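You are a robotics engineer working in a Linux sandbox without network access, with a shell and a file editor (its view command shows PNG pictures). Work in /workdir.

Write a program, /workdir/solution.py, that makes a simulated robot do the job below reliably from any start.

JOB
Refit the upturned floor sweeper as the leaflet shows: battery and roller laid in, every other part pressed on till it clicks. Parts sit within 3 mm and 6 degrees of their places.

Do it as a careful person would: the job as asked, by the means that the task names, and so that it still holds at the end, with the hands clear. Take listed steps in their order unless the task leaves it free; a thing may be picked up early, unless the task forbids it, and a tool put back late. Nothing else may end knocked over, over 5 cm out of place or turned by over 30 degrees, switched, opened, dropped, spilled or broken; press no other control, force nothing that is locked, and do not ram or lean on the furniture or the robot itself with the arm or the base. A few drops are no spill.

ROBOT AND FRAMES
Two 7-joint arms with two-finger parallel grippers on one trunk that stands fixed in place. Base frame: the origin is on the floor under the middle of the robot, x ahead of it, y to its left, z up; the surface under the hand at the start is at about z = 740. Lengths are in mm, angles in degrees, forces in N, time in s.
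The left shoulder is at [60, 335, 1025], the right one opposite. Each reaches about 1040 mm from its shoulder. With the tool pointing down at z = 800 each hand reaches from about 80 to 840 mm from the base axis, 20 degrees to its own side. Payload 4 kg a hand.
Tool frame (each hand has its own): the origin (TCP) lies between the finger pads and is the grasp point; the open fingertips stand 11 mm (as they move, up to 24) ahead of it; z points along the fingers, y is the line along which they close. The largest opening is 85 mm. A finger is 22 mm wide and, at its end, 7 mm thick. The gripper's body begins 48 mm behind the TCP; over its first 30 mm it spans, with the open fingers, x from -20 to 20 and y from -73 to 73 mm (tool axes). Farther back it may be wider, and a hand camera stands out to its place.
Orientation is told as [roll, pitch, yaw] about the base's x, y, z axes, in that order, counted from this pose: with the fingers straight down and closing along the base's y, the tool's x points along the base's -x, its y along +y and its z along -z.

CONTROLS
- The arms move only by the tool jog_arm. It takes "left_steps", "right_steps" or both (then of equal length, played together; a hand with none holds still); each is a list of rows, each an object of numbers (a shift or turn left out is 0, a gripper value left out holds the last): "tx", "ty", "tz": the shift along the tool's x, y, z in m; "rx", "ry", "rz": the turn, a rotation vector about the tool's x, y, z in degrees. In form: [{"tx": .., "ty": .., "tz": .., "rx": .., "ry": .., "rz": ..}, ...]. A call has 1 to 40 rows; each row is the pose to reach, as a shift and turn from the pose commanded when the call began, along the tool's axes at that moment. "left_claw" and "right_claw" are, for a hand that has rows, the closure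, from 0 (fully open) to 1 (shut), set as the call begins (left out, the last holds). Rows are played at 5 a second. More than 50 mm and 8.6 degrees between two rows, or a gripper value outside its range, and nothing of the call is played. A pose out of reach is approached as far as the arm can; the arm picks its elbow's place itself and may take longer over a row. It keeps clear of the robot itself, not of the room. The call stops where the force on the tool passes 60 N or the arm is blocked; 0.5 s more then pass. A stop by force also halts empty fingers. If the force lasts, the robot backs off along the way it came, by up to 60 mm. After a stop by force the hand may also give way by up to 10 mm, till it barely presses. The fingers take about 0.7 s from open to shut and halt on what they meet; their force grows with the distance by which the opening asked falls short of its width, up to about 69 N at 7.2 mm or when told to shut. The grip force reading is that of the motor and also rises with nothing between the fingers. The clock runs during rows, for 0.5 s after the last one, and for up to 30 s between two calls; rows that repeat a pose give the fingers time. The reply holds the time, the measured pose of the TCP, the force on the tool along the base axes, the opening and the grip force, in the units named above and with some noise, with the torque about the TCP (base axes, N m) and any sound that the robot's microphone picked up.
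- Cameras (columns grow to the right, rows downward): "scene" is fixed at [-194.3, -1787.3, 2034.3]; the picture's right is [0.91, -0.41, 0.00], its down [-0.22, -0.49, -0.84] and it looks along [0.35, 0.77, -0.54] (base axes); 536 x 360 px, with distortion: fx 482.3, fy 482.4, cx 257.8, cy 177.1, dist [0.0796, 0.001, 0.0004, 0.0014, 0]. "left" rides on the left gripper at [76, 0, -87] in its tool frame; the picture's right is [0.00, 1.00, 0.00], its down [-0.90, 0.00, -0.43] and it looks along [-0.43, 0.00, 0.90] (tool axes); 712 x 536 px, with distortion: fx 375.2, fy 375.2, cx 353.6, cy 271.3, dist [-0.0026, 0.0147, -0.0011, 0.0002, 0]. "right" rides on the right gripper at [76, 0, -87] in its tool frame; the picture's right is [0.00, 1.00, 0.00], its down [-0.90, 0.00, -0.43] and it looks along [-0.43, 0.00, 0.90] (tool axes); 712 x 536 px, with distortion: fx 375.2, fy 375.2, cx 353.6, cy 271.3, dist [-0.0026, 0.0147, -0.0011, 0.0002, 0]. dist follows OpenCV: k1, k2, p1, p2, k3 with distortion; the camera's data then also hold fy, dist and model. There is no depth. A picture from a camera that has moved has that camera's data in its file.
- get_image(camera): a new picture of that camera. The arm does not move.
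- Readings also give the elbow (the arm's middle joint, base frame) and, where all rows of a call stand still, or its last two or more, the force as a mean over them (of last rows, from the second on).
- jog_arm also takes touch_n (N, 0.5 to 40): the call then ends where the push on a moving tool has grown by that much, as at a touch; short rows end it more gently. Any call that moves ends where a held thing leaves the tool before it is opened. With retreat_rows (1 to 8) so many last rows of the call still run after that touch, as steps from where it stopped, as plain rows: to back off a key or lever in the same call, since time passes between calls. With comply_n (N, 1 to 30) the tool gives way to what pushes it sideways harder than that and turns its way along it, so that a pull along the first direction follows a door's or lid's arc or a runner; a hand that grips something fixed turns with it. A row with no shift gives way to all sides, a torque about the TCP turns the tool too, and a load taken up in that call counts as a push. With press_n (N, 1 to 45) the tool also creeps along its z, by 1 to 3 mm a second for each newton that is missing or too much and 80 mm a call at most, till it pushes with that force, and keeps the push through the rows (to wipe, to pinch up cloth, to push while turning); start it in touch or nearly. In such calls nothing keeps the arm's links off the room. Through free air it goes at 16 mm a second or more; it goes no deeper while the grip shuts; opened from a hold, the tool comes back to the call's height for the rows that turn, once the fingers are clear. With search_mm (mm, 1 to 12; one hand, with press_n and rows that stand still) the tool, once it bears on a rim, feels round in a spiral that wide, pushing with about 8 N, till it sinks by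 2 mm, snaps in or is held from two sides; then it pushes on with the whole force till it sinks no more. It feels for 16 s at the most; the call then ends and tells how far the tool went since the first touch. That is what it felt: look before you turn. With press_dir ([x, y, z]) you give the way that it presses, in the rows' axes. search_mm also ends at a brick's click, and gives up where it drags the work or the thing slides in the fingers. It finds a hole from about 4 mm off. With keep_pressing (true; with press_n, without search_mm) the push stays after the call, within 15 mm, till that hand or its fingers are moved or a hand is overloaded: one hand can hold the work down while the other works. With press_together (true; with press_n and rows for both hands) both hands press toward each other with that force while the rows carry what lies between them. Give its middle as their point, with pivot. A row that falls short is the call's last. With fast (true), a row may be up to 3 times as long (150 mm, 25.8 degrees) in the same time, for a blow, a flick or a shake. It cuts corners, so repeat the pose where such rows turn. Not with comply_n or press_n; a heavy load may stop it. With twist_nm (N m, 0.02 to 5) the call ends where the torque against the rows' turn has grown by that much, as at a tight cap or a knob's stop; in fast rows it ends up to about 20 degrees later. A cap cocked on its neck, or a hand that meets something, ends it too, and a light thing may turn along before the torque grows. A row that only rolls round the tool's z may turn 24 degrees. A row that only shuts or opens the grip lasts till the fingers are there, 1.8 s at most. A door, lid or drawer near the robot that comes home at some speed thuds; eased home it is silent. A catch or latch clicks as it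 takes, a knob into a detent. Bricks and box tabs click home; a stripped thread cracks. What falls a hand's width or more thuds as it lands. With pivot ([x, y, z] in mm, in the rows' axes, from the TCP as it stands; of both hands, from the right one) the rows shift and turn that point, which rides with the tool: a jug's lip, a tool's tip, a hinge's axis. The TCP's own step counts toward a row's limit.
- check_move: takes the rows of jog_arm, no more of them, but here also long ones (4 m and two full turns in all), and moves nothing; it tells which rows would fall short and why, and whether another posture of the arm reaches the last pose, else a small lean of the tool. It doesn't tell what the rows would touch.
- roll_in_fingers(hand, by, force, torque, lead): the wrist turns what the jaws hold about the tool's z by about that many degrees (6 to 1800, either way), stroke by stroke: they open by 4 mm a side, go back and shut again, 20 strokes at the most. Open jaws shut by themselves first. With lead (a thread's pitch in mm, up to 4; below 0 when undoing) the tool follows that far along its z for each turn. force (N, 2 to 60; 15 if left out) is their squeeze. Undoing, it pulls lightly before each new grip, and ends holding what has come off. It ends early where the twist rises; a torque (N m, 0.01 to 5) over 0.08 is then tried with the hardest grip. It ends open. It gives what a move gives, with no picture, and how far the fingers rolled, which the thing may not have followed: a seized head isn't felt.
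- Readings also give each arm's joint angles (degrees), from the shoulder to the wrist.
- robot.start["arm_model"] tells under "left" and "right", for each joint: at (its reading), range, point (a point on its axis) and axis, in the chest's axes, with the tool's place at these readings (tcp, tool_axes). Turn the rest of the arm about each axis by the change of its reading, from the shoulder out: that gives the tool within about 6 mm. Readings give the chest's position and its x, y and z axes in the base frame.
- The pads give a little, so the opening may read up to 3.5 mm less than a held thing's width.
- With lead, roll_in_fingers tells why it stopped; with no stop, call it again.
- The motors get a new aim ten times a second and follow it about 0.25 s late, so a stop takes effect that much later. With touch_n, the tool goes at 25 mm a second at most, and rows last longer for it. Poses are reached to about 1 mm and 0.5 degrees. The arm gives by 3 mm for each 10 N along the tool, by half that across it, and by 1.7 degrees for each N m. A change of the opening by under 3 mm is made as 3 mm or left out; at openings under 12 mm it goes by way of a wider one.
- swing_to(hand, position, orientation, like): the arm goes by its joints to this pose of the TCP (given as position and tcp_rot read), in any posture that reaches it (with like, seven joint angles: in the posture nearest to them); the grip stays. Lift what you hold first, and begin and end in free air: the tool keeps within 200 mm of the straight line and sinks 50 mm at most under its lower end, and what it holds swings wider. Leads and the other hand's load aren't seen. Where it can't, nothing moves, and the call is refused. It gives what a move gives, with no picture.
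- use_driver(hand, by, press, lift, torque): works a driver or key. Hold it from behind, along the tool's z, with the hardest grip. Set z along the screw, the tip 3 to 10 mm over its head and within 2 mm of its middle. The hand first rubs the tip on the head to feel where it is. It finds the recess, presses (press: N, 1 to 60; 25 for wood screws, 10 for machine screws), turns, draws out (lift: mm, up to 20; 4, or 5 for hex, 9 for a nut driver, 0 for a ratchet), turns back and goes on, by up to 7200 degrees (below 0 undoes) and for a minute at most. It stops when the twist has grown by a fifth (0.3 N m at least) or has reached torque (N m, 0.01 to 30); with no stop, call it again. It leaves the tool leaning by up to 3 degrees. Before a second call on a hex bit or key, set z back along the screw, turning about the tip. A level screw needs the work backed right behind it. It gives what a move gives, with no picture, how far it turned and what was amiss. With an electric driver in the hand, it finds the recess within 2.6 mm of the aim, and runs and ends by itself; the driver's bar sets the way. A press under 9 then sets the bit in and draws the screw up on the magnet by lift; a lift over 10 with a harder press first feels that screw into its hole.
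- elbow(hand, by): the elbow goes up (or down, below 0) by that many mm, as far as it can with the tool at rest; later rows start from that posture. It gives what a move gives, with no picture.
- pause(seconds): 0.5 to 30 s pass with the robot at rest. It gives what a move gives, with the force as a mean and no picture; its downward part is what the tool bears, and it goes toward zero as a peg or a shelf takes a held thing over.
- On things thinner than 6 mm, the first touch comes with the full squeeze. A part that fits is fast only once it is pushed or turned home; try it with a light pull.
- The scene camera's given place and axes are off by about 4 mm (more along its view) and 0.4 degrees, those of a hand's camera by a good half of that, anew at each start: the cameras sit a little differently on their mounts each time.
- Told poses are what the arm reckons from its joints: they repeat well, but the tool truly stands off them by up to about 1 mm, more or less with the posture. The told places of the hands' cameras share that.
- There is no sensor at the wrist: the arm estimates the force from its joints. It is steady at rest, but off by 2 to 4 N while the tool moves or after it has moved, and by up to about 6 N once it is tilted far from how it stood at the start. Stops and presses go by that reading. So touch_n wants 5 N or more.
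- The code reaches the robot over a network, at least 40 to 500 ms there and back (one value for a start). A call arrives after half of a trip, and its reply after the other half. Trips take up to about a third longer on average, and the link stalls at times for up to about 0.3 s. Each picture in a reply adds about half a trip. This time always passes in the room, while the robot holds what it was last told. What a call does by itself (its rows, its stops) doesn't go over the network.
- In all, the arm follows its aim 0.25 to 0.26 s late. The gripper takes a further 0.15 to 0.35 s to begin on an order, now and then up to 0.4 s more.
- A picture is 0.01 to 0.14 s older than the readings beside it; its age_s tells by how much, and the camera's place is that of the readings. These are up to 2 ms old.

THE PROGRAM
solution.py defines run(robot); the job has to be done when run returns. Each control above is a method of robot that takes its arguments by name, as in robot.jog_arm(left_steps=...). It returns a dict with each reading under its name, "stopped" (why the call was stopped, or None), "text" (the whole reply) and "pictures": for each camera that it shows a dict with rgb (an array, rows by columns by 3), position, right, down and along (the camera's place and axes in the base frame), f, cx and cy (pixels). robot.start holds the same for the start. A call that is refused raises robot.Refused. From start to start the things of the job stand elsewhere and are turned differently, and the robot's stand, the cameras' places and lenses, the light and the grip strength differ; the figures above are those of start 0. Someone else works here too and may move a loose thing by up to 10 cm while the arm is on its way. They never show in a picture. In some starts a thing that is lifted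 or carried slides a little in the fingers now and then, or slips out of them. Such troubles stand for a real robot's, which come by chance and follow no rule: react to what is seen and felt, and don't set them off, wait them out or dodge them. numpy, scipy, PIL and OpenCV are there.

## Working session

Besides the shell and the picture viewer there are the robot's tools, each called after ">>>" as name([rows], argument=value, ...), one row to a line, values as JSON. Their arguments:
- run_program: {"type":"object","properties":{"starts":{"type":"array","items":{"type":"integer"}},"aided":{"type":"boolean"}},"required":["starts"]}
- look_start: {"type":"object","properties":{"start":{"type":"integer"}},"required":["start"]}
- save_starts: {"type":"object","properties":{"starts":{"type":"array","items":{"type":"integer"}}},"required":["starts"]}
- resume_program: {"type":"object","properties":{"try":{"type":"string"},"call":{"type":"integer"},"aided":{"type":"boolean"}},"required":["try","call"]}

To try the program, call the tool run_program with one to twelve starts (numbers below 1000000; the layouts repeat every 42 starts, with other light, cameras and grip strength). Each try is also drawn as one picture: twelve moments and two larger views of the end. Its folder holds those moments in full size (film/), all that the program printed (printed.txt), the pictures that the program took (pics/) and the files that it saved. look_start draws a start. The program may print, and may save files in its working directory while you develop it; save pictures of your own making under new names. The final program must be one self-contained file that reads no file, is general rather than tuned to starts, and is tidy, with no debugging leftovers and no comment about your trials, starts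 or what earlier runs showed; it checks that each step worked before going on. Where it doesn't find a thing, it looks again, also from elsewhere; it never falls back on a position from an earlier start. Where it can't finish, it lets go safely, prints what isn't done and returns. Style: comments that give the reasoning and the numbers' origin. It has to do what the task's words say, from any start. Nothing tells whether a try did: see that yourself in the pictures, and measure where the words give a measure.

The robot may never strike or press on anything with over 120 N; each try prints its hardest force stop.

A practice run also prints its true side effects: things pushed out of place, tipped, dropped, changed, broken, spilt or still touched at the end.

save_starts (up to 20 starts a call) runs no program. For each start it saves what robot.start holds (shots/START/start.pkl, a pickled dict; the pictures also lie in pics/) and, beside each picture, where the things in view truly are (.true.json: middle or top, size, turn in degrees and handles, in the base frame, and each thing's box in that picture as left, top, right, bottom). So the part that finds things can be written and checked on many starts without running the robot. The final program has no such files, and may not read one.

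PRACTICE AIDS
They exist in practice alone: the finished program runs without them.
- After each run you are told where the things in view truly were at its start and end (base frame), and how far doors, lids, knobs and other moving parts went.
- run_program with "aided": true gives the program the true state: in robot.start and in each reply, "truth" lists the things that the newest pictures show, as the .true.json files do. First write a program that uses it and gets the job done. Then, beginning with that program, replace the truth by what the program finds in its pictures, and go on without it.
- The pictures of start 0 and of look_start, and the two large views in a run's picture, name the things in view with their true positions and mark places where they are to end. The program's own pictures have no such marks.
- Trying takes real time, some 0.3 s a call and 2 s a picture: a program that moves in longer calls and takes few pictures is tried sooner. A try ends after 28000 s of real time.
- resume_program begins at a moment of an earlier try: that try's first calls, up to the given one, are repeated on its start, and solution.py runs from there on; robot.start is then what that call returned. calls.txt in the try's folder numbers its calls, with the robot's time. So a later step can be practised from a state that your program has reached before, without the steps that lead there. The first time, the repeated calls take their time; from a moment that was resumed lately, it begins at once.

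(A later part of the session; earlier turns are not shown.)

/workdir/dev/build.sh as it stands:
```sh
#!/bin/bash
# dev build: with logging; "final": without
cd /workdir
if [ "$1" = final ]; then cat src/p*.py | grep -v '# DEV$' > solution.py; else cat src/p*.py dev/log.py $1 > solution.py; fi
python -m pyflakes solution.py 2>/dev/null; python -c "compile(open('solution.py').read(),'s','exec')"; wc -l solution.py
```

>>> run_program(starts=[133,134,135,136,137,138,139,140,141,142,143,144], aided=true)

```text
start 133: the program ran to its end; ended at 720 s after 319 calls; force stops 0; side effects: none; picture: runs/031_start133/film.png
truly, at the start (base frame, mm): floor sweeper middle [610.0, -34.0, 775.0], turned -91.0 degrees; battery pack middle [731.0, 218.0, 776.0], turned -100.0 degrees; brush roller middle [617.0, 362.0, 775.0], turned 174.0 degrees; battery cover middle [724.0, -271.0, 761.0], turned -86.0 degrees; roller guard middle [540.0, -426.0, 759.0], turned 137.0 degrees; drive unit middle [519.0, 263.0, 779.0], turned 102.0 degrees; side brush middle [640.0, 234.0, 759.0], turned -100.0 degrees; drive unit middle [490.0, -290.0, 779.0], turned -176.0 degrees; side brush middle [633.0, -278.0, 759.0], turned -86.0 degrees; ball castor middle [736.0, 359.0, 762.0], turned 38.0 degrees; roller board middle [635.0, 270.0, 749.0], turned -100.0 degrees; guard board middle [625.0, -319.0, 749.0], turned -86.0 degrees
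truly, at the end (base frame, mm): floor sweeper middle [613.0, -34.0, 775.0], turned -92.0 degrees; brush roller middle [599.0, -33.0, 802.0], turned -91.0 degrees; battery cover middle [673.0, -36.0, 814.0], turned -92.0 degrees; roller guard middle [599.0, -34.0, 812.0], turned -92.0 degrees; drive unit middle [616.0, 79.0, 806.0], turned -91.0 degrees; side brush middle [714.0, 53.0, 812.0], turned -93.0 degrees; drive unit middle [610.0, -147.0, 806.0], turned -92.0 degrees; side brush middle [709.0, -127.0, 812.0], turned -91.0 degrees; ball castor middle [734.0, -37.0, 815.0], turned -16.0 degrees; guard board middle [625.0, -319.0, 749.0], turned -86.0 degrees

start 134: the program ran to its end; ended at 778 s after 308 calls; force stops 0; side effects: none; picture: runs/031_start134/film.png
truly, at the start (base frame, mm): floor sweeper middle [607.0, 109.0, 775.0], turned -94.0 degrees; battery pack middle [671.0, 358.0, 776.0], turned -94.0 degrees; brush roller middle [557.0, 456.0, 775.0], turned 172.0 degrees; battery cover middle [673.0, -143.0, 761.0], turned -93.0 degrees; roller guard middle [526.0, -237.0, 759.0], turned -3.0 degrees; drive unit middle [429.0, 345.0, 779.0], turned 123.0 degrees; side brush middle [579.0, 365.0, 759.0], turned -94.0 degrees; drive unit middle [662.0, -257.0, 779.0], turned -62.0 degrees; side brush middle [582.0, -138.0, 759.0], turned -93.0 degrees; ball castor middle [675.0, 455.0, 763.0], turned -94.0 degrees; guard board middle [569.0, -177.0, 749.0], turned -93.0 degrees; roller board middle [571.0, 400.0, 749.0], turned -94.0 degrees
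truly, at the end (base frame, mm): floor sweeper middle [614.0, 110.0, 775.0], turned -94.0 degrees; brush roller middle [600.0, 110.0, 802.0], turned -94.0 degrees; battery cover middle [674.0, 106.0, 814.0], turned -94.0 degrees; roller guard middle [600.0, 111.0, 812.0], turned 86.0 degrees; drive unit middle [622.0, 223.0, 806.0], turned 86.0 degrees; side brush middle [719.0, 193.0, 812.0], turned -95.0 degrees; drive unit middle [606.0, -3.0, 806.0], turned -94.0 degrees; side brush middle [706.0, 13.0, 812.0], turned -95.0 degrees; ball castor middle [735.0, 101.0, 815.0], turned -111.0 degrees; roller board middle [571.0, 400.0, 749.0], turned -94.0 degrees
truly, parts that move: pizza box right front ear turns from 90 (shut) to 0 (open) degrees: -0 at the start, -0 to -0 on the way, -0 at the end

start 135: the program ran to its end; ended at 712 s after 301 calls; force stops 0; side effects: none; picture: runs/031_start135/film.png
truly, at the start (base frame, mm): floor sweeper middle [641.0, 8.0, 775.0], turned -87.0 degrees; battery pack middle [730.0, 255.0, 776.0], turned -100.0 degrees; brush roller middle [575.0, 416.0, 775.0], turned -177.0 degrees; battery cover middle [751.0, -230.0, 761.0], turned -88.0 degrees; roller guard middle [613.0, -337.0, 759.0], turned 2.0 degrees; drive unit middle [514.0, 341.0, 779.0], turned 87.0 degrees; side brush middle [639.0, 271.0, 759.0], turned -100.0 degrees; drive unit middle [744.0, -331.0, 779.0], turned -135.0 degrees; side brush middle [660.0, -233.0, 759.0], turned -88.0 degrees; ball castor middle [744.0, 352.0, 763.0], turned -100.0 degrees; guard board middle [651.0, -274.0, 749.0], turned -88.0 degrees; roller board middle [635.0, 307.0, 749.0], turned -100.0 degrees
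truly, at the end (base frame, mm): floor sweeper middle [645.0, 9.0, 775.0], turned -87.0 degrees; brush roller middle [632.0, 8.0, 802.0], turned -87.0 degrees; battery cover middle [705.0, 12.0, 814.0], turned -87.0 degrees; roller guard middle [631.0, 8.0, 812.0], turned 93.0 degrees; drive unit middle [640.0, 122.0, 806.0], turned 93.0 degrees; side brush middle [739.0, 104.0, 812.0], turned -88.0 degrees; drive unit middle [651.0, -104.0, 806.0], turned -87.0 degrees; side brush middle [749.0, -76.0, 812.0], turned -87.0 degrees; ball castor middle [766.0, 16.0, 815.0], turned -126.0 degrees

start 136: the program ran to its end; ended at 716 s after 299 calls; force stops 0; side effects: none; picture: runs/031_start136/film.png
truly, at the start (base frame, mm): floor sweeper middle [535.0, 56.0, 775.0], turned -89.0 degrees; battery pack middle [615.0, 343.0, 776.0], turned -87.0 degrees; brush roller middle [488.0, 461.0, 775.0], turned 40.0 degrees; battery cover middle [633.0, -187.0, 761.0], turned -92.0 degrees; roller guard middle [400.0, -328.0, 755.0], turned 94.0 degrees; drive unit middle [392.0, 301.0, 779.0], turned 144.0 degrees; side brush middle [522.0, 337.0, 759.0], turned -87.0 degrees; drive unit middle [426.0, -181.0, 788.0], turned -2.0 degrees; side brush middle [542.0, -184.0, 759.0], turned -92.0 degrees; ball castor middle [606.0, 439.0, 763.0], turned -87.0 degrees; guard board middle [530.0, -224.0, 749.0], turned -92.0 degrees; roller board middle [510.0, 372.0, 749.0], turned -87.0 degrees
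truly, at the end (base frame, mm): floor sweeper middle [536.0, 56.0, 775.0], turned -89.0 degrees; brush roller middle [522.0, 55.0, 802.0], turned -89.0 degrees; battery cover middle [595.0, 58.0, 814.0], turned -89.0 degrees; roller guard middle [522.0, 56.0, 812.0], turned 91.0 degrees; drive unit middle [533.0, 169.0, 806.0], turned -88.0 degrees; side brush middle [632.0, 148.0, 812.0], turned -89.0 degrees; drive unit middle [538.0, -57.0, 806.0], turned -89.0 degrees; side brush middle [636.0, -32.0, 812.0], turned -90.0 degrees; ball castor middle [656.0, 59.0, 815.0], turned -116.0 degrees; roller board middle [510.0, 372.0, 749.0], turned -87.0 degrees; guard board middle [530.0, -224.0, 749.0], turned -92.0 degrees

start 137: the program ran to its end; ended at 703 s after 293 calls; force stops 0; side effects: none; picture: runs/031_start137/film.png
truly, at the start (base frame, mm): floor sweeper middle [604.0, -53.0, 775.0], turned -90.0 degrees; battery pack middle [676.0, 241.0, 776.0], turned -88.0 degrees; brush roller middle [524.0, 331.0, 775.0], turned 2.0 degrees; battery cover middle [682.0, -280.0, 761.0], turned -90.0 degrees; roller guard middle [534.0, -431.0, 756.0], turned -17.0 degrees; drive unit middle [469.0, 223.0, 779.0], turned -64.0 degrees; side brush middle [584.0, 237.0, 759.0], turned -88.0 degrees; drive unit middle [702.0, -394.0, 779.0], turned -48.0 degrees; side brush middle [591.0, -280.0, 759.0], turned -90.0 degrees; ball castor middle [669.0, 337.0, 763.0], turned -88.0 degrees; roller board middle [572.0, 271.0, 749.0], turned -88.0 degrees; guard board middle [580.0, -320.0, 749.0], turned -90.0 degrees
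truly, at the end (base frame, mm): floor sweeper middle [607.0, -53.0, 775.0], turned -91.0 degrees; brush roller middle [592.0, -54.0, 802.0], turned -91.0 degrees; battery cover middle [667.0, -54.0, 814.0], turned -91.0 degrees; roller guard middle [593.0, -53.0, 812.0], turned 89.0 degrees; drive unit middle [608.0, 59.0, 806.0], turned 89.0 degrees; side brush middle [691.0, 26.0, 812.0], turned 150.0 degrees; drive unit middle [605.0, -166.0, 806.0], turned 89.0 degrees; side brush middle [704.0, -145.0, 812.0], turned -92.0 degrees; ball castor middle [728.0, -55.0, 815.0], turned -112.0 degrees; guard board middle [580.0, -320.0, 749.0], turned -90.0 degrees; roller board middle [572.0, 271.0, 749.0], turned -88.0 degrees
truly, parts that move: pizza box right front ear turns from 90 (shut) to 0 (open) degrees: -0 at the start, -0 to -0 on the way, -0 at the end

start 138: the program ran to its end; ended at 707 s after 327 calls; force stops 0; side effects: none; picture: runs/031_start138/film.png
truly, at the start (base frame, mm): floor sweeper middle [522.0, 12.0, 775.0], turned -94.0 degrees; battery pack middle [623.0, 283.0, 776.0], turned -88.0 degrees; brush roller middle [531.0, 422.0, 773.0], turned -56.0 degrees; battery cover middle [646.0, -244.0, 761.0], turned -94.0 degrees; roller guard middle [445.0, -383.0, 754.0], turned -39.0 degrees; drive unit middle [416.0, 275.0, 788.0], turned 2.0 degrees; side brush middle [531.0, 279.0, 759.0], turned -88.0 degrees; drive unit middle [663.0, -365.0, 779.0], turned -54.0 degrees; side brush middle [555.0, -237.0, 759.0], turned -94.0 degrees; ball castor middle [617.0, 380.0, 763.0], turned -88.0 degrees; guard board middle [542.0, -276.0, 749.0], turned -94.0 degrees; roller board middle [519.0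, 314.0, 749.0], turned -88.0 degrees; sweeper leaflet middle [834.0, -11.0, 873.0], turned -87.0 degrees
truly, at the end (base frame, mm): floor sweeper middle [523.0, 10.0, 775.0], turned -94.0 degrees; brush roller middle [509.0, 11.0, 802.0], turned -94.0 degrees; battery cover middle [582.0, 5.0, 814.0], turned -94.0 degrees; roller guard middle [509.0, 11.0, 812.0], turned 86.0 degrees; drive unit middle [531.0, 122.0, 806.0], turned 86.0 degrees; side brush middle [628.0, 92.0, 812.0], turned -96.0 degrees; drive unit middle [514.0, -103.0, 806.0], turned -94.0 degrees; side brush middle [614.0, -88.0, 812.0], turned -95.0 degrees; ball castor middle [643.0, 1.0, 815.0], turned -105.0 degrees; roller board middle [519.0, 314.0, 749.0], turned -88.0 degrees; guard board middle [542.0, -276.0, 749.0], turned -94.0 degrees
truly, parts that move: pizza box right front ear turns from 90 (shut) to 0 (open) degrees: -0 at the start, -0 to -0 on the way, -0 at the end

start 139: the program ran to its end; ended at 708 s after 303 calls; force stops 0; side effects: none; picture: runs/031_start139/film.png
truly, at the start (base frame, mm): floor sweeper middle [535.0, -15.0, 775.0], turned -90.0 degrees; battery pack middle [621.0, 228.0, 776.0], turned -91.0 degrees; brush roller middle [363.0, 466.0, 757.0], turned -142.0 degrees; battery cover middle [627.0, -275.0, 761.0], turned -86.0 degrees; roller guard middle [492.0, -386.0, 759.0], turned 4.0 degrees; drive unit middle [374.0, 258.0, 779.0], turned 147.0 degrees; side brush middle [529.0, 230.0, 759.0], turned -91.0 degrees; drive unit middle [643.0, -387.0, 779.0], turned -59.0 degrees; side brush middle [536.0, -281.0, 759.0], turned -86.0 degrees; ball castor middle [586.0, 423.0, 757.0], turned 101.0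 degrees; roller board middle [519.0, 265.0, 749.0], turned -91.0 degrees; guard board middle [528.0, -321.0, 749.0], turned -86.0 degrees
truly, at the end (base frame, mm): floor sweeper middle [536.0, -15.0, 775.0], turned -90.0 degrees; brush roller middle [522.0, -15.0, 802.0], turned -90.0 degrees; battery cover middle [596.0, -15.0, 814.0], turned -90.0 degrees; roller guard middle [522.0, -15.0, 812.0], turned 90.0 degrees; drive unit middle [535.0, 98.0, 806.0], turned 90.0 degrees; side brush middle [634.0, 75.0, 812.0], turned -90.0 degrees; drive unit middle [536.0, -128.0, 806.0], turned -90.0 degrees; side brush middle [635.0, -105.0, 812.0], turned -90.0 degrees; ball castor middle [657.0, -14.0, 815.0], turned -31.0 degrees; guard board middle [528.0, -321.0, 749.0], turned -86.0 degrees; roller board middle [519.0, 265.0, 749.0], turned -91.0 degrees

start 140: the program ran to its end; ended at 757 s after 305 calls; force stops 0; side effects: none; picture: runs/031_start140/film.png
truly, at the start (base frame, mm): floor sweeper middle [593.0, 102.0, 775.0], turned -88.0 degrees; battery pack middle [675.0, 386.0, 776.0], turned -87.0 degrees; brush roller middle [508.0, 594.0, 757.0], turned -171.0 degrees; battery cover middle [682.0, -130.0, 761.0], turned -90.0 degrees; roller guard middle [543.0, -280.0, 757.0], turned 152.0 degrees; drive unit middle [451.0, 324.0, 779.0], turned -129.0 degrees; side brush middle [583.0, 382.0, 759.0], turned -87.0 degrees; drive unit middle [464.0, -131.0, 779.0], turned -25.0 degrees; side brush middle [591.0, -130.0, 759.0], turned -90.0 degrees; ball castor middle [668.0, 483.0, 763.0], turned -87.0 degrees; roller board middle [570.0, 417.0, 749.0], turned -87.0 degrees; guard board middle [580.0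, -170.0, 749.0], turned -90.0 degrees
truly, at the end (base frame, mm): floor sweeper middle [593.0, 102.0, 775.0], turned -88.0 degrees; brush roller middle [579.0, 102.0, 802.0], turned -88.0 degrees; battery cover middle [653.0, 104.0, 814.0], turned -88.0 degrees; roller guard middle [579.0, 102.0, 812.0], turned -88.0 degrees; drive unit middle [596.0, -11.0, 806.0], turned 92.0 degrees; side brush middle [689.0, 195.0, 812.0], turned -89.0 degrees; drive unit middle [590.0, 215.0, 806.0], turned -89.0 degrees; side brush middle [694.0, 15.0, 812.0], turned -89.0 degrees; ball castor middle [714.0, 105.0, 815.0], turned -88.0 degrees; roller board middle [570.0, 417.0, 749.0], turned -87.0 degrees
truly, parts that move: pizza box right front ear turns from 90 (shut) to 0 (open) degrees: -0 at the start, -0 to -0 on the way, -0 at the end

start 141: the program ran to its end; ended at 710 s after 315 calls; force stops 0; side effects: none; picture: runs/031_start141/film.png
truly, at the start (base frame, mm): floor sweeper middle [508.0, 10.0, 775.0], turned -90.0 degrees; battery pack middle [633.0, 275.0, 776.0], turned -90.0 degrees; brush roller middle [466.0, 417.0, 773.0], turned 113.0 degrees; battery cover middle [625.0, -229.0, 761.0], turned -88.0 degrees; roller guard middle [550.0, -378.0, 758.0], turned 160.0 degrees; drive unit middle [423.0, 291.0, 779.0], turned -95.0 degrees; side brush middle [541.0, 275.0, 759.0], turned -90.0 degrees; drive unit middle [419.0, -242.0, 779.0], turned 80.0 degrees; side brush middle [534.0, -233.0, 759.0], turned -88.0 degrees; ball castor middle [714.0, 415.0, 757.0], turned -77.0 degrees; roller board middle [530.0, 310.0, 749.0], turned -90.0 degrees; guard board middle [525.0, -273.0, 749.0], turned -88.0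 degrees
truly, at the end (base frame, mm): floor sweeper middle [509.0, 11.0, 775.0], turned -90.0 degrees; brush roller middle [495.0, 11.0, 802.0], turned -90.0 degrees; battery cover middle [569.0, 11.0, 814.0], turned -90.0 degrees; roller guard middle [495.0, 11.0, 812.0], turned -90.0 degrees; drive unit middle [509.0, -102.0, 806.0], turned 90.0 degrees; side brush middle [607.0, 101.0, 812.0], turned -90.0 degrees; drive unit middle [508.0, 124.0, 806.0], turned 90.0 degrees; side brush middle [608.0, -79.0, 812.0], turned -90.0 degrees; ball castor middle [630.0, 11.0, 815.0], turned -86.0 degrees; roller board middle [530.0, 310.0, 749.0], turned -90.0 degrees; guard board middle [525.0, -273.0, 749.0], turned -88.0 degrees

start 142: the program ran to its end; ended at 635 s after 296 calls; force stops 0; side effects: none; picture: runs/031_start142/film.png
truly, at the start (base frame, mm): floor sweeper middle [563.0, 20.0, 775.0], turned -87.0 degrees; battery pack middle [630.0, 264.0, 776.0], turned -97.0 degrees; brush roller middle [562.0, 422.0, 772.0], turned 58.0 degrees; battery cover middle [649.0, -243.0, 761.0], turned -92.0 degrees; roller guard middle [504.0, -340.0, 759.0], turned -2.0 degrees; drive unit middle [395.0, 284.0, 779.0], turned -145.0 degrees; side brush middle [538.0, 276.0, 759.0], turned -97.0 degrees; drive unit middle [443.0, -236.0, 788.0], turned -2.0 degrees; side brush middle [558.0, -240.0, 759.0], turned -92.0 degrees; ball castor middle [639.0, 361.0, 763.0], turned -97.0 degrees; guard board middle [546.0, -279.0, 749.0], turned -92.0 degrees; roller board middle [532.0, 312.0, 749.0], turned -97.0 degrees; sweeper leaflet middle [838.0, -20.0, 873.0], turned -91.0 degrees
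truly, at the end (base frame, mm): floor sweeper middle [564.0, 20.0, 775.0], turned -87.0 degrees; brush roller middle [550.0, 19.0, 802.0], turned -87.0 degrees; battery cover middle [624.0, 23.0, 814.0], turned -87.0 degrees; roller guard middle [550.0, 19.0, 812.0], turned 93.0 degrees; drive unit middle [559.0, 133.0, 806.0], turned 93.0 degrees; side brush middle [659.0, 114.0, 812.0], turned -87.0 degrees; drive unit middle [569.0, -93.0, 806.0], turned -87.0 degrees; side brush middle [667.0, -66.0, 812.0], turned -88.0 degrees; ball castor middle [685.0, 25.0, 815.0], turned -122.0 degrees; roller board middle [532.0, 312.0, 749.0], turned -97.0 degrees; guard board middle [546.0, -279.0, 749.0], turned -92.0 degrees

start 143: the program ran to its end; ended at 667 s after 296 calls; force stops 0; side effects: none; picture: runs/031_start143/film.png
truly, at the start (base frame, mm): floor sweeper middle [573.0, -80.0, 775.0], turned -92.0 degrees; battery pack middle [674.0, 161.0, 776.0], turned -97.0 degrees; brush roller middle [539.0, 276.0, 775.0], turned -7.0 degrees; battery cover middle [707.0, -326.0, 761.0], turned -91.0 degrees; roller guard middle [563.0, -426.0, 759.0], turned -1.0 degrees; drive unit middle [445.0, 198.0, 779.0], turned 139.0 degrees; side brush middle [582.0, 172.0, 759.0], turned -97.0 degrees; drive unit middle [473.0, -333.0, 779.0], turned -154.0 degrees; side brush middle [616.0, -324.0, 759.0], turned -91.0 degrees; ball castor middle [687.0, 311.0, 755.0], turned 95.0 degrees; roller board middle [576.0, 208.0, 749.0], turned -97.0 degrees; guard board middle [604.0, -364.0, 749.0], turned -91.0 degrees; sweeper leaflet middle [850.0, -14.0, 873.0], turned -92.0 degrees
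truly, at the end (base frame, mm): floor sweeper middle [573.0, -80.0, 775.0], turned -92.0 degrees; brush roller middle [559.0, -79.0, 802.0], turned -92.0 degrees; battery cover middle [633.0, -82.0, 814.0], turned -92.0 degrees; roller guard middle [559.0, -79.0, 812.0], turned 88.0 degrees; drive unit middle [577.0, 33.0, 806.0], turned 88.0 degrees; side brush middle [675.0, 7.0, 812.0], turned -92.0 degrees; drive unit middle [570.0, -193.0, 806.0], turned -92.0 degrees; side brush middle [669.0, -173.0, 812.0], turned -93.0 degrees; ball castor middle [694.0, -84.0, 815.0], turned 27.0 degrees; guard board middle [604.0, -364.0, 749.0], turned -91.0 degrees

start 144: the program ran to its end; ended at 812 s after 318 calls; force stops 0; side effects: none; picture: runs/031_start144/film.png
truly, at the start (base frame, mm): floor sweeper middle [615.0, -86.0, 775.0], turned -90.0 degrees; battery pack middle [683.0, 175.0, 776.0], turned -90.0 degrees; brush roller middle [481.0, 270.0, 775.0], turned -116.0 degrees; battery cover middle [692.0, -336.0, 761.0], turned -88.0 degrees; roller guard middle [553.0, -442.0, 759.0], turned 2.0 degrees; drive unit middle [462.0, 121.0, 779.0], turned -90.0 degrees; side brush middle [591.0, 175.0, 759.0], turned -90.0 degrees; drive unit middle [461.0, -331.0, 779.0], turned -138.0 degrees; side brush middle [601.0, -338.0, 759.0], turned -88.0 degrees; ball castor middle [798.0, 268.0, 757.0], turned 119.0 degrees; roller board middle [580.0, 210.0, 749.0], turned -90.0 degrees; guard board middle [591.0, -379.0, 749.0], turned -88.0 degrees
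truly, at the end (base frame, mm): floor sweeper middle [616.0, -86.0, 775.0], turned -90.0 degrees; brush roller middle [602.0, -85.0, 802.0], turned -90.0 degrees; battery cover middle [676.0, -86.0, 814.0], turned -90.0 degrees; roller guard middle [602.0, -85.0, 812.0], turned 89.0 degrees; drive unit middle [617.0, 27.0, 806.0], turned 90.0 degrees; side brush middle [715.0, 3.0, 812.0], turned -91.0 degrees; drive unit middle [615.0, -199.0, 806.0], turned -91.0 degrees; side brush middle [714.0, -176.0, 812.0], turned -91.0 degrees; ball castor middle [737.0, -87.0, 815.0], turned 137.0 degrees; guard board middle [591.0, -379.0, 749.0], turned -88.0 degrees
```

```bash
cd /workdir && cat dev/odd.sh && dev/odd.sh 031 150 | head -90; cat dev/sum.py | head -40
```

```text
#!/bin/bash
python /workdir/dev/sum.py $1 | cut -c1-${2:-260} | grep -vE '^[ 0-9]{3} [a-z]+ [LR] w[0-9]+ tilt\([-0-9,]*\)( h0\.[5-9][0-9](\([-0-9,]*\))?)* d-?[0-6]\.[0-9]( S\([01]\.[0-9],-?[0-2]\.[0-9],[0-4],[01]\.[0-9]\))?( \[snap45\] S\([01]\.[0-9],-?0\.[0-9],0,[01]\.[0-9]\))?$' | grep -v '^$'
== 031_start133 
 73 rolle L w33 tilt(-2,-0) !80:the fingers did not close on the roller as planned f(roller 0.76 )
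 89 rolle L w33 tilt(31,-0) d7.1
== 031_start134 
 !1: [124.9, -40.3, 74.7, 86.9, 39.9, 102.3, 135.3] f(None 0.77 ) f(None 0.71 ) f(None 0.75 ) f(roller guard 0.89 ) f(roller 0.77 ) f(side brush 0.82 
140 driveuni L w20 tilt(-0,-60) h0.63 d1.3 S(1.1,0.9,5,0.0) [snap45] S(0.9,0.0,0,0.2)
== 031_start135 
== 031_start136 
 46 battecov R w11 tilt(-1,0) STOP( the held thing left the tool; the commanded ) !53:the battery cover slipped out of the fingers f(battery cover 0.8
202 ballcas L w34 tilt(0,-4) h0.65(0,1,-1,-2,-4,1) h0.58 d14.0 h0.56 d13.9 STOP( it sank and bears again, or is held from two) s1.6 S(0.8,1.6,4,0.0) [
== 031_start137 
136 driveuni L w20 tilt(0,-60) h0.63 d1.2 S(0.4,1.5,5,0.0) [snap45] S(1.0,0.0,0,0.1)
== 031_start138 
 49 battecov R w11 tilt(-1,0) h0.67(-2,-0,4,-1,1,-0) d5.2 h0.71 d2.2 S(0.4,1.9,1,0.2) [snap45] S(0.2,0.0,0,0.0)
 83 rolle L w33 tilt(6,14) STOP( the held thing left the tool; the commanded ) !90:the roller slipped out of the fingers f(roller 0.70 )
178 driveuni R w61 tilt(-0,-30) d22.1
191 driveuni R w20 tilt(-1,60) !193:the drive unit lies otherwise than planned
193 driveuni R w20 tilt(0,26) d15.2
203 driveuni R w20 tilt(-0,59) !205:the drive unit is not where it was f(drive unit 0.71 )
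== 031_start139 
== 031_start140 
 83 rolle L w33 tilt(30,-0) !85:the roller lies otherwise than planned
 85 rolle L w33 tilt(30,0) !87:the roller lies otherwise than planned
== 031_start141 
225 ballcas L w34 tilt(-0,-30) !227:the ball castor lies otherwise than planned
227 ballcas L w34 tilt(1,39) h0.63 d1.8 S(1.0,1.8,5,0.0) [snap45] S(0.2,-0.0,0,0.0)
== 031_start142 
122 driveuni R w20 tilt(-0,0) !128:the fingers did not close on the drive unit as planned f(drive unit 0.74 )
== 031_start143 
== 031_start144 
 !0: [123.4, -27.0, 78.0, 93.4, 26.3, 92.3, 134.4] f(None 0.77 ) f(None 0.66 ) f(None 0.71 ) f(roller guard 0.89 ) f(roller 0.79 ) f(side brush 0.79 )
 77 rolle L w33 tilt(0,0) !80:the roller is not where it was f(roller 0.78 )
136 driveuni L w61 tilt(0,-30) d11.2
258 sidebru L w25 tilt(-0,15) h0.63 h0.60 d2.7 REACH S(0.2,1.3,0,0.7) [snap45] S(0.2,-0.0,0,0.5)
import sys,re,glob
for d in sorted(glob.glob(f'/workdir/runs/{sys.argv[1]}*')):
    L=open(d+'/log.txt').read().splitlines(); print('==',d.split('/')[-1], open(d+'/printed.txt').read().strip()[-300:])
    n=0;line=''
    for l in L:
        m=re.match(r'(\d+) ',l)
        if m:
            n=m[1]
            h=re.search(r"'heard': '(.*?)'",l)
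            if h: line+=f" [{h[1]}{'' if 'press_n' not in l else re.search('press_n=(..)',l)[1]}]"
            if 'STOP' in l and 'as was asked' not in l: line+=' STOP('+l.split('STOP')[1].split(':')[1][:45]+')'
            if 'arm can' in l: line+=' REACH'
            continue
        w=l.split()
        def nums(s): return [float(x) for x in re.findall(r'-?\d+\.?\d*',s)]
        if w[1]=='route':
            print(line); v=nums(l); line=f"{n:>3} {w[2][:5]}{w[3][:3] if w[3] not in('left','right') else ''} {'L' if ' left' in l else 'R'} w{v[0]:.0f} tilt({v[4]:.0f},{v[5]:.0f})"
        elif w[1]=='held': v=nums(l); line+=f" h{max(v[:2]):.2f}"+(f"({','.join(f'{x:.0f}' for x in v[2:])})" if max(map(abs,v[2:5]))>2 or max(map(abs,v[5:]))>4 else '')
        elif w[1] in('down','searched'): v=nums(l); line+=f" {w[1][0]}{-v[2]:.1f}"
        elif w[1]=='state':
            v=nums(l)
            if max(map(abs,v[:2]))<15: line+=f" S({','.join(f'{x:.1f}' if i!=2 else f'{x:.0f}' for i,x in enumerate(v))})"
        elif w[1] in('TROUBLE','UNTANGLE'): line+=f' !{n}:'+l[10:70]
        elif w[1]=='sweeper' and nums(l)[0]<0.6: line+=f' sw{nums(l)[0]}'
        elif w[1]=='found' and int(n)>27: line+=' f('+l[8:40].split('<')[0]+')'
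    print(line)
```

View /workdir/runs/031_start134/film.png

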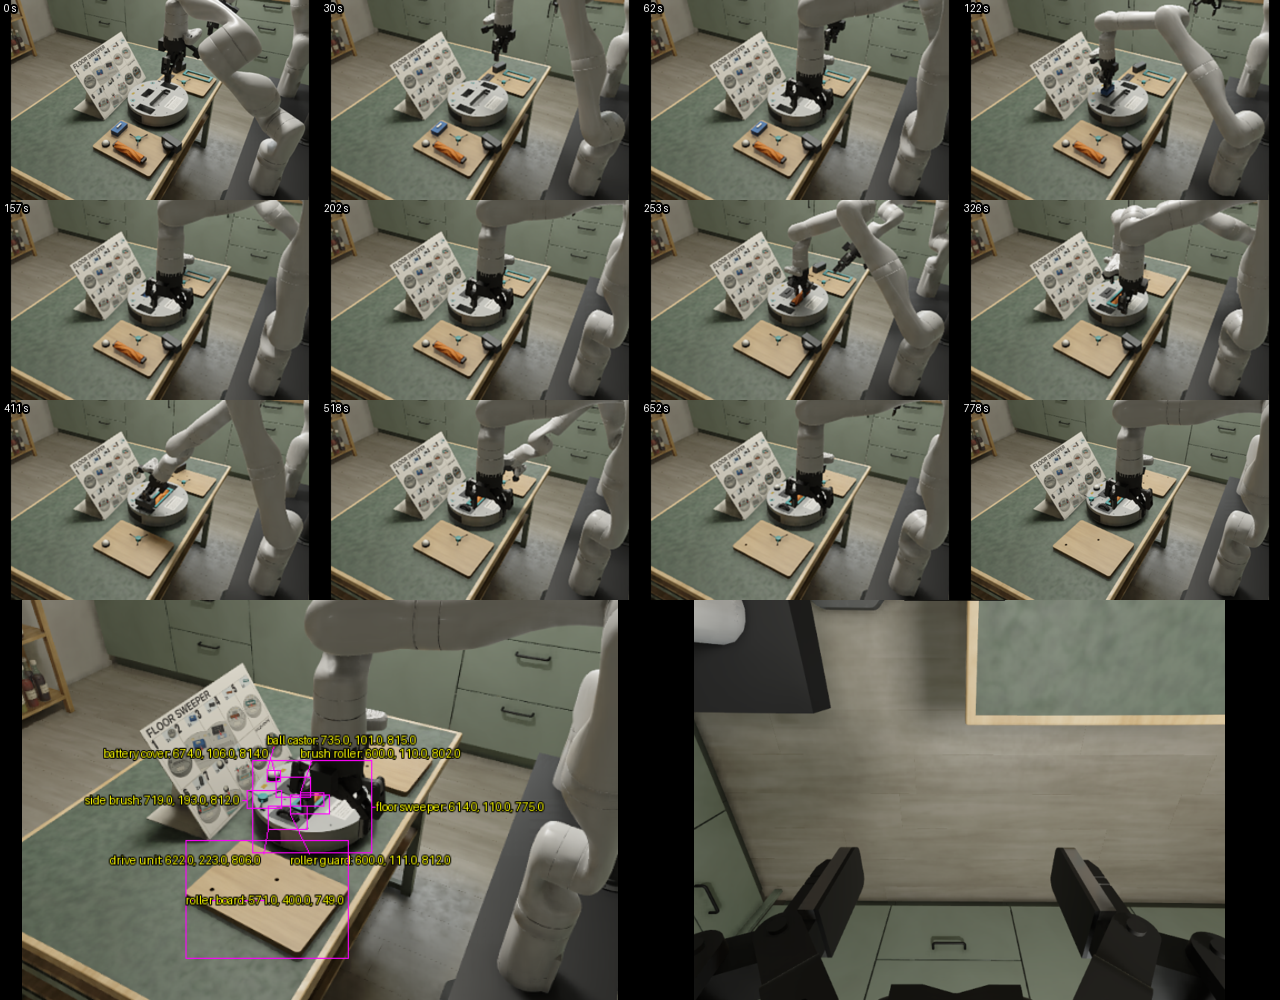

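```bash
cd /workdir && rm -rf tmp/src_031 && cp -r src tmp/src_031 && dev/build.sh final && cp solution.py tmp/final_031.py && awk 'length>120{c++} END{print c" lines over 120"}' solution.py && awk 'length>120{print FILENAME":"FNR":"length}' src/p*.py | tr '\n' ' '; cat dev/ed.py; python -m black --version; python -m pycodestyle --version
```

```text
1931 solution.py
43 lines over 120
src/p2_models.py:49:123 src/p3_vision.py:73:122 src/p4_search.py:54:130 src/p4_search.py:76:123 src/p4_search.py:153:135 src/p4_search.py:165:124 src/p4_search.py:240:121 src/p4_search.py:262:134 src/p4_search.py:275:125 src/p4_search.py:301:142 src/p5_arm.py:28:132 src/p5_arm.py:42:122 src/p5_arm.py:100:130 src/p5_arm.py:136:123 src/p6_grips.py:50:123 src/p6_grips.py:67:121 src/p6_grips.py:70:130 src/p6_grips.py:80:125 src/p6_grips.py:88:131 src/p6_grips.py:89:128 src/p6_grips.py:97:122 src/p6_grips.py:143:133 src/p7_scene.py:62:137 src/p7_scene.py:86:130 src/p7_scene.py:96:135 src/p7_scene.py:120:121 src/p7_scene.py:121:122 src/p7_scene.py:122:137 src/p7_scene.py:181:124 src/p8_job.py:71:124 src/p8_job.py:77:122 src/p8_job.py:133:137 src/p8_job.py:158:122 src/p8_job.py:189:122 src/p8_job.py:198:124 src/p8_job.py:243:123 src/p8_job.py:255:133 src/p8_job.py:256:129 src/p8_job.py:287:125 src/p8_job.py:300:123 src/p8_job.py:307:126 src/p8_job.py:378:137 src/p8_job.py:411:128 src/p8_job.py:444:123 src/p8_job.py:457:125 def edit(p,*pairs):
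    s=open(p).read()
    for old,new in pairs:
        assert s.count(old)==1,(p,old,s.count(old))
        s=s.replace(old,new)
    open(p,'w').write(s)
def cut(p,a,b,new):
    s=open(p).read(); i=s.index(a); j=s.index(b,i) if b else len(s); open(p,'w').write(s[:i]+new+s[j:])
python3.13: No module named black
python3.13: No module named pycodestyle
```

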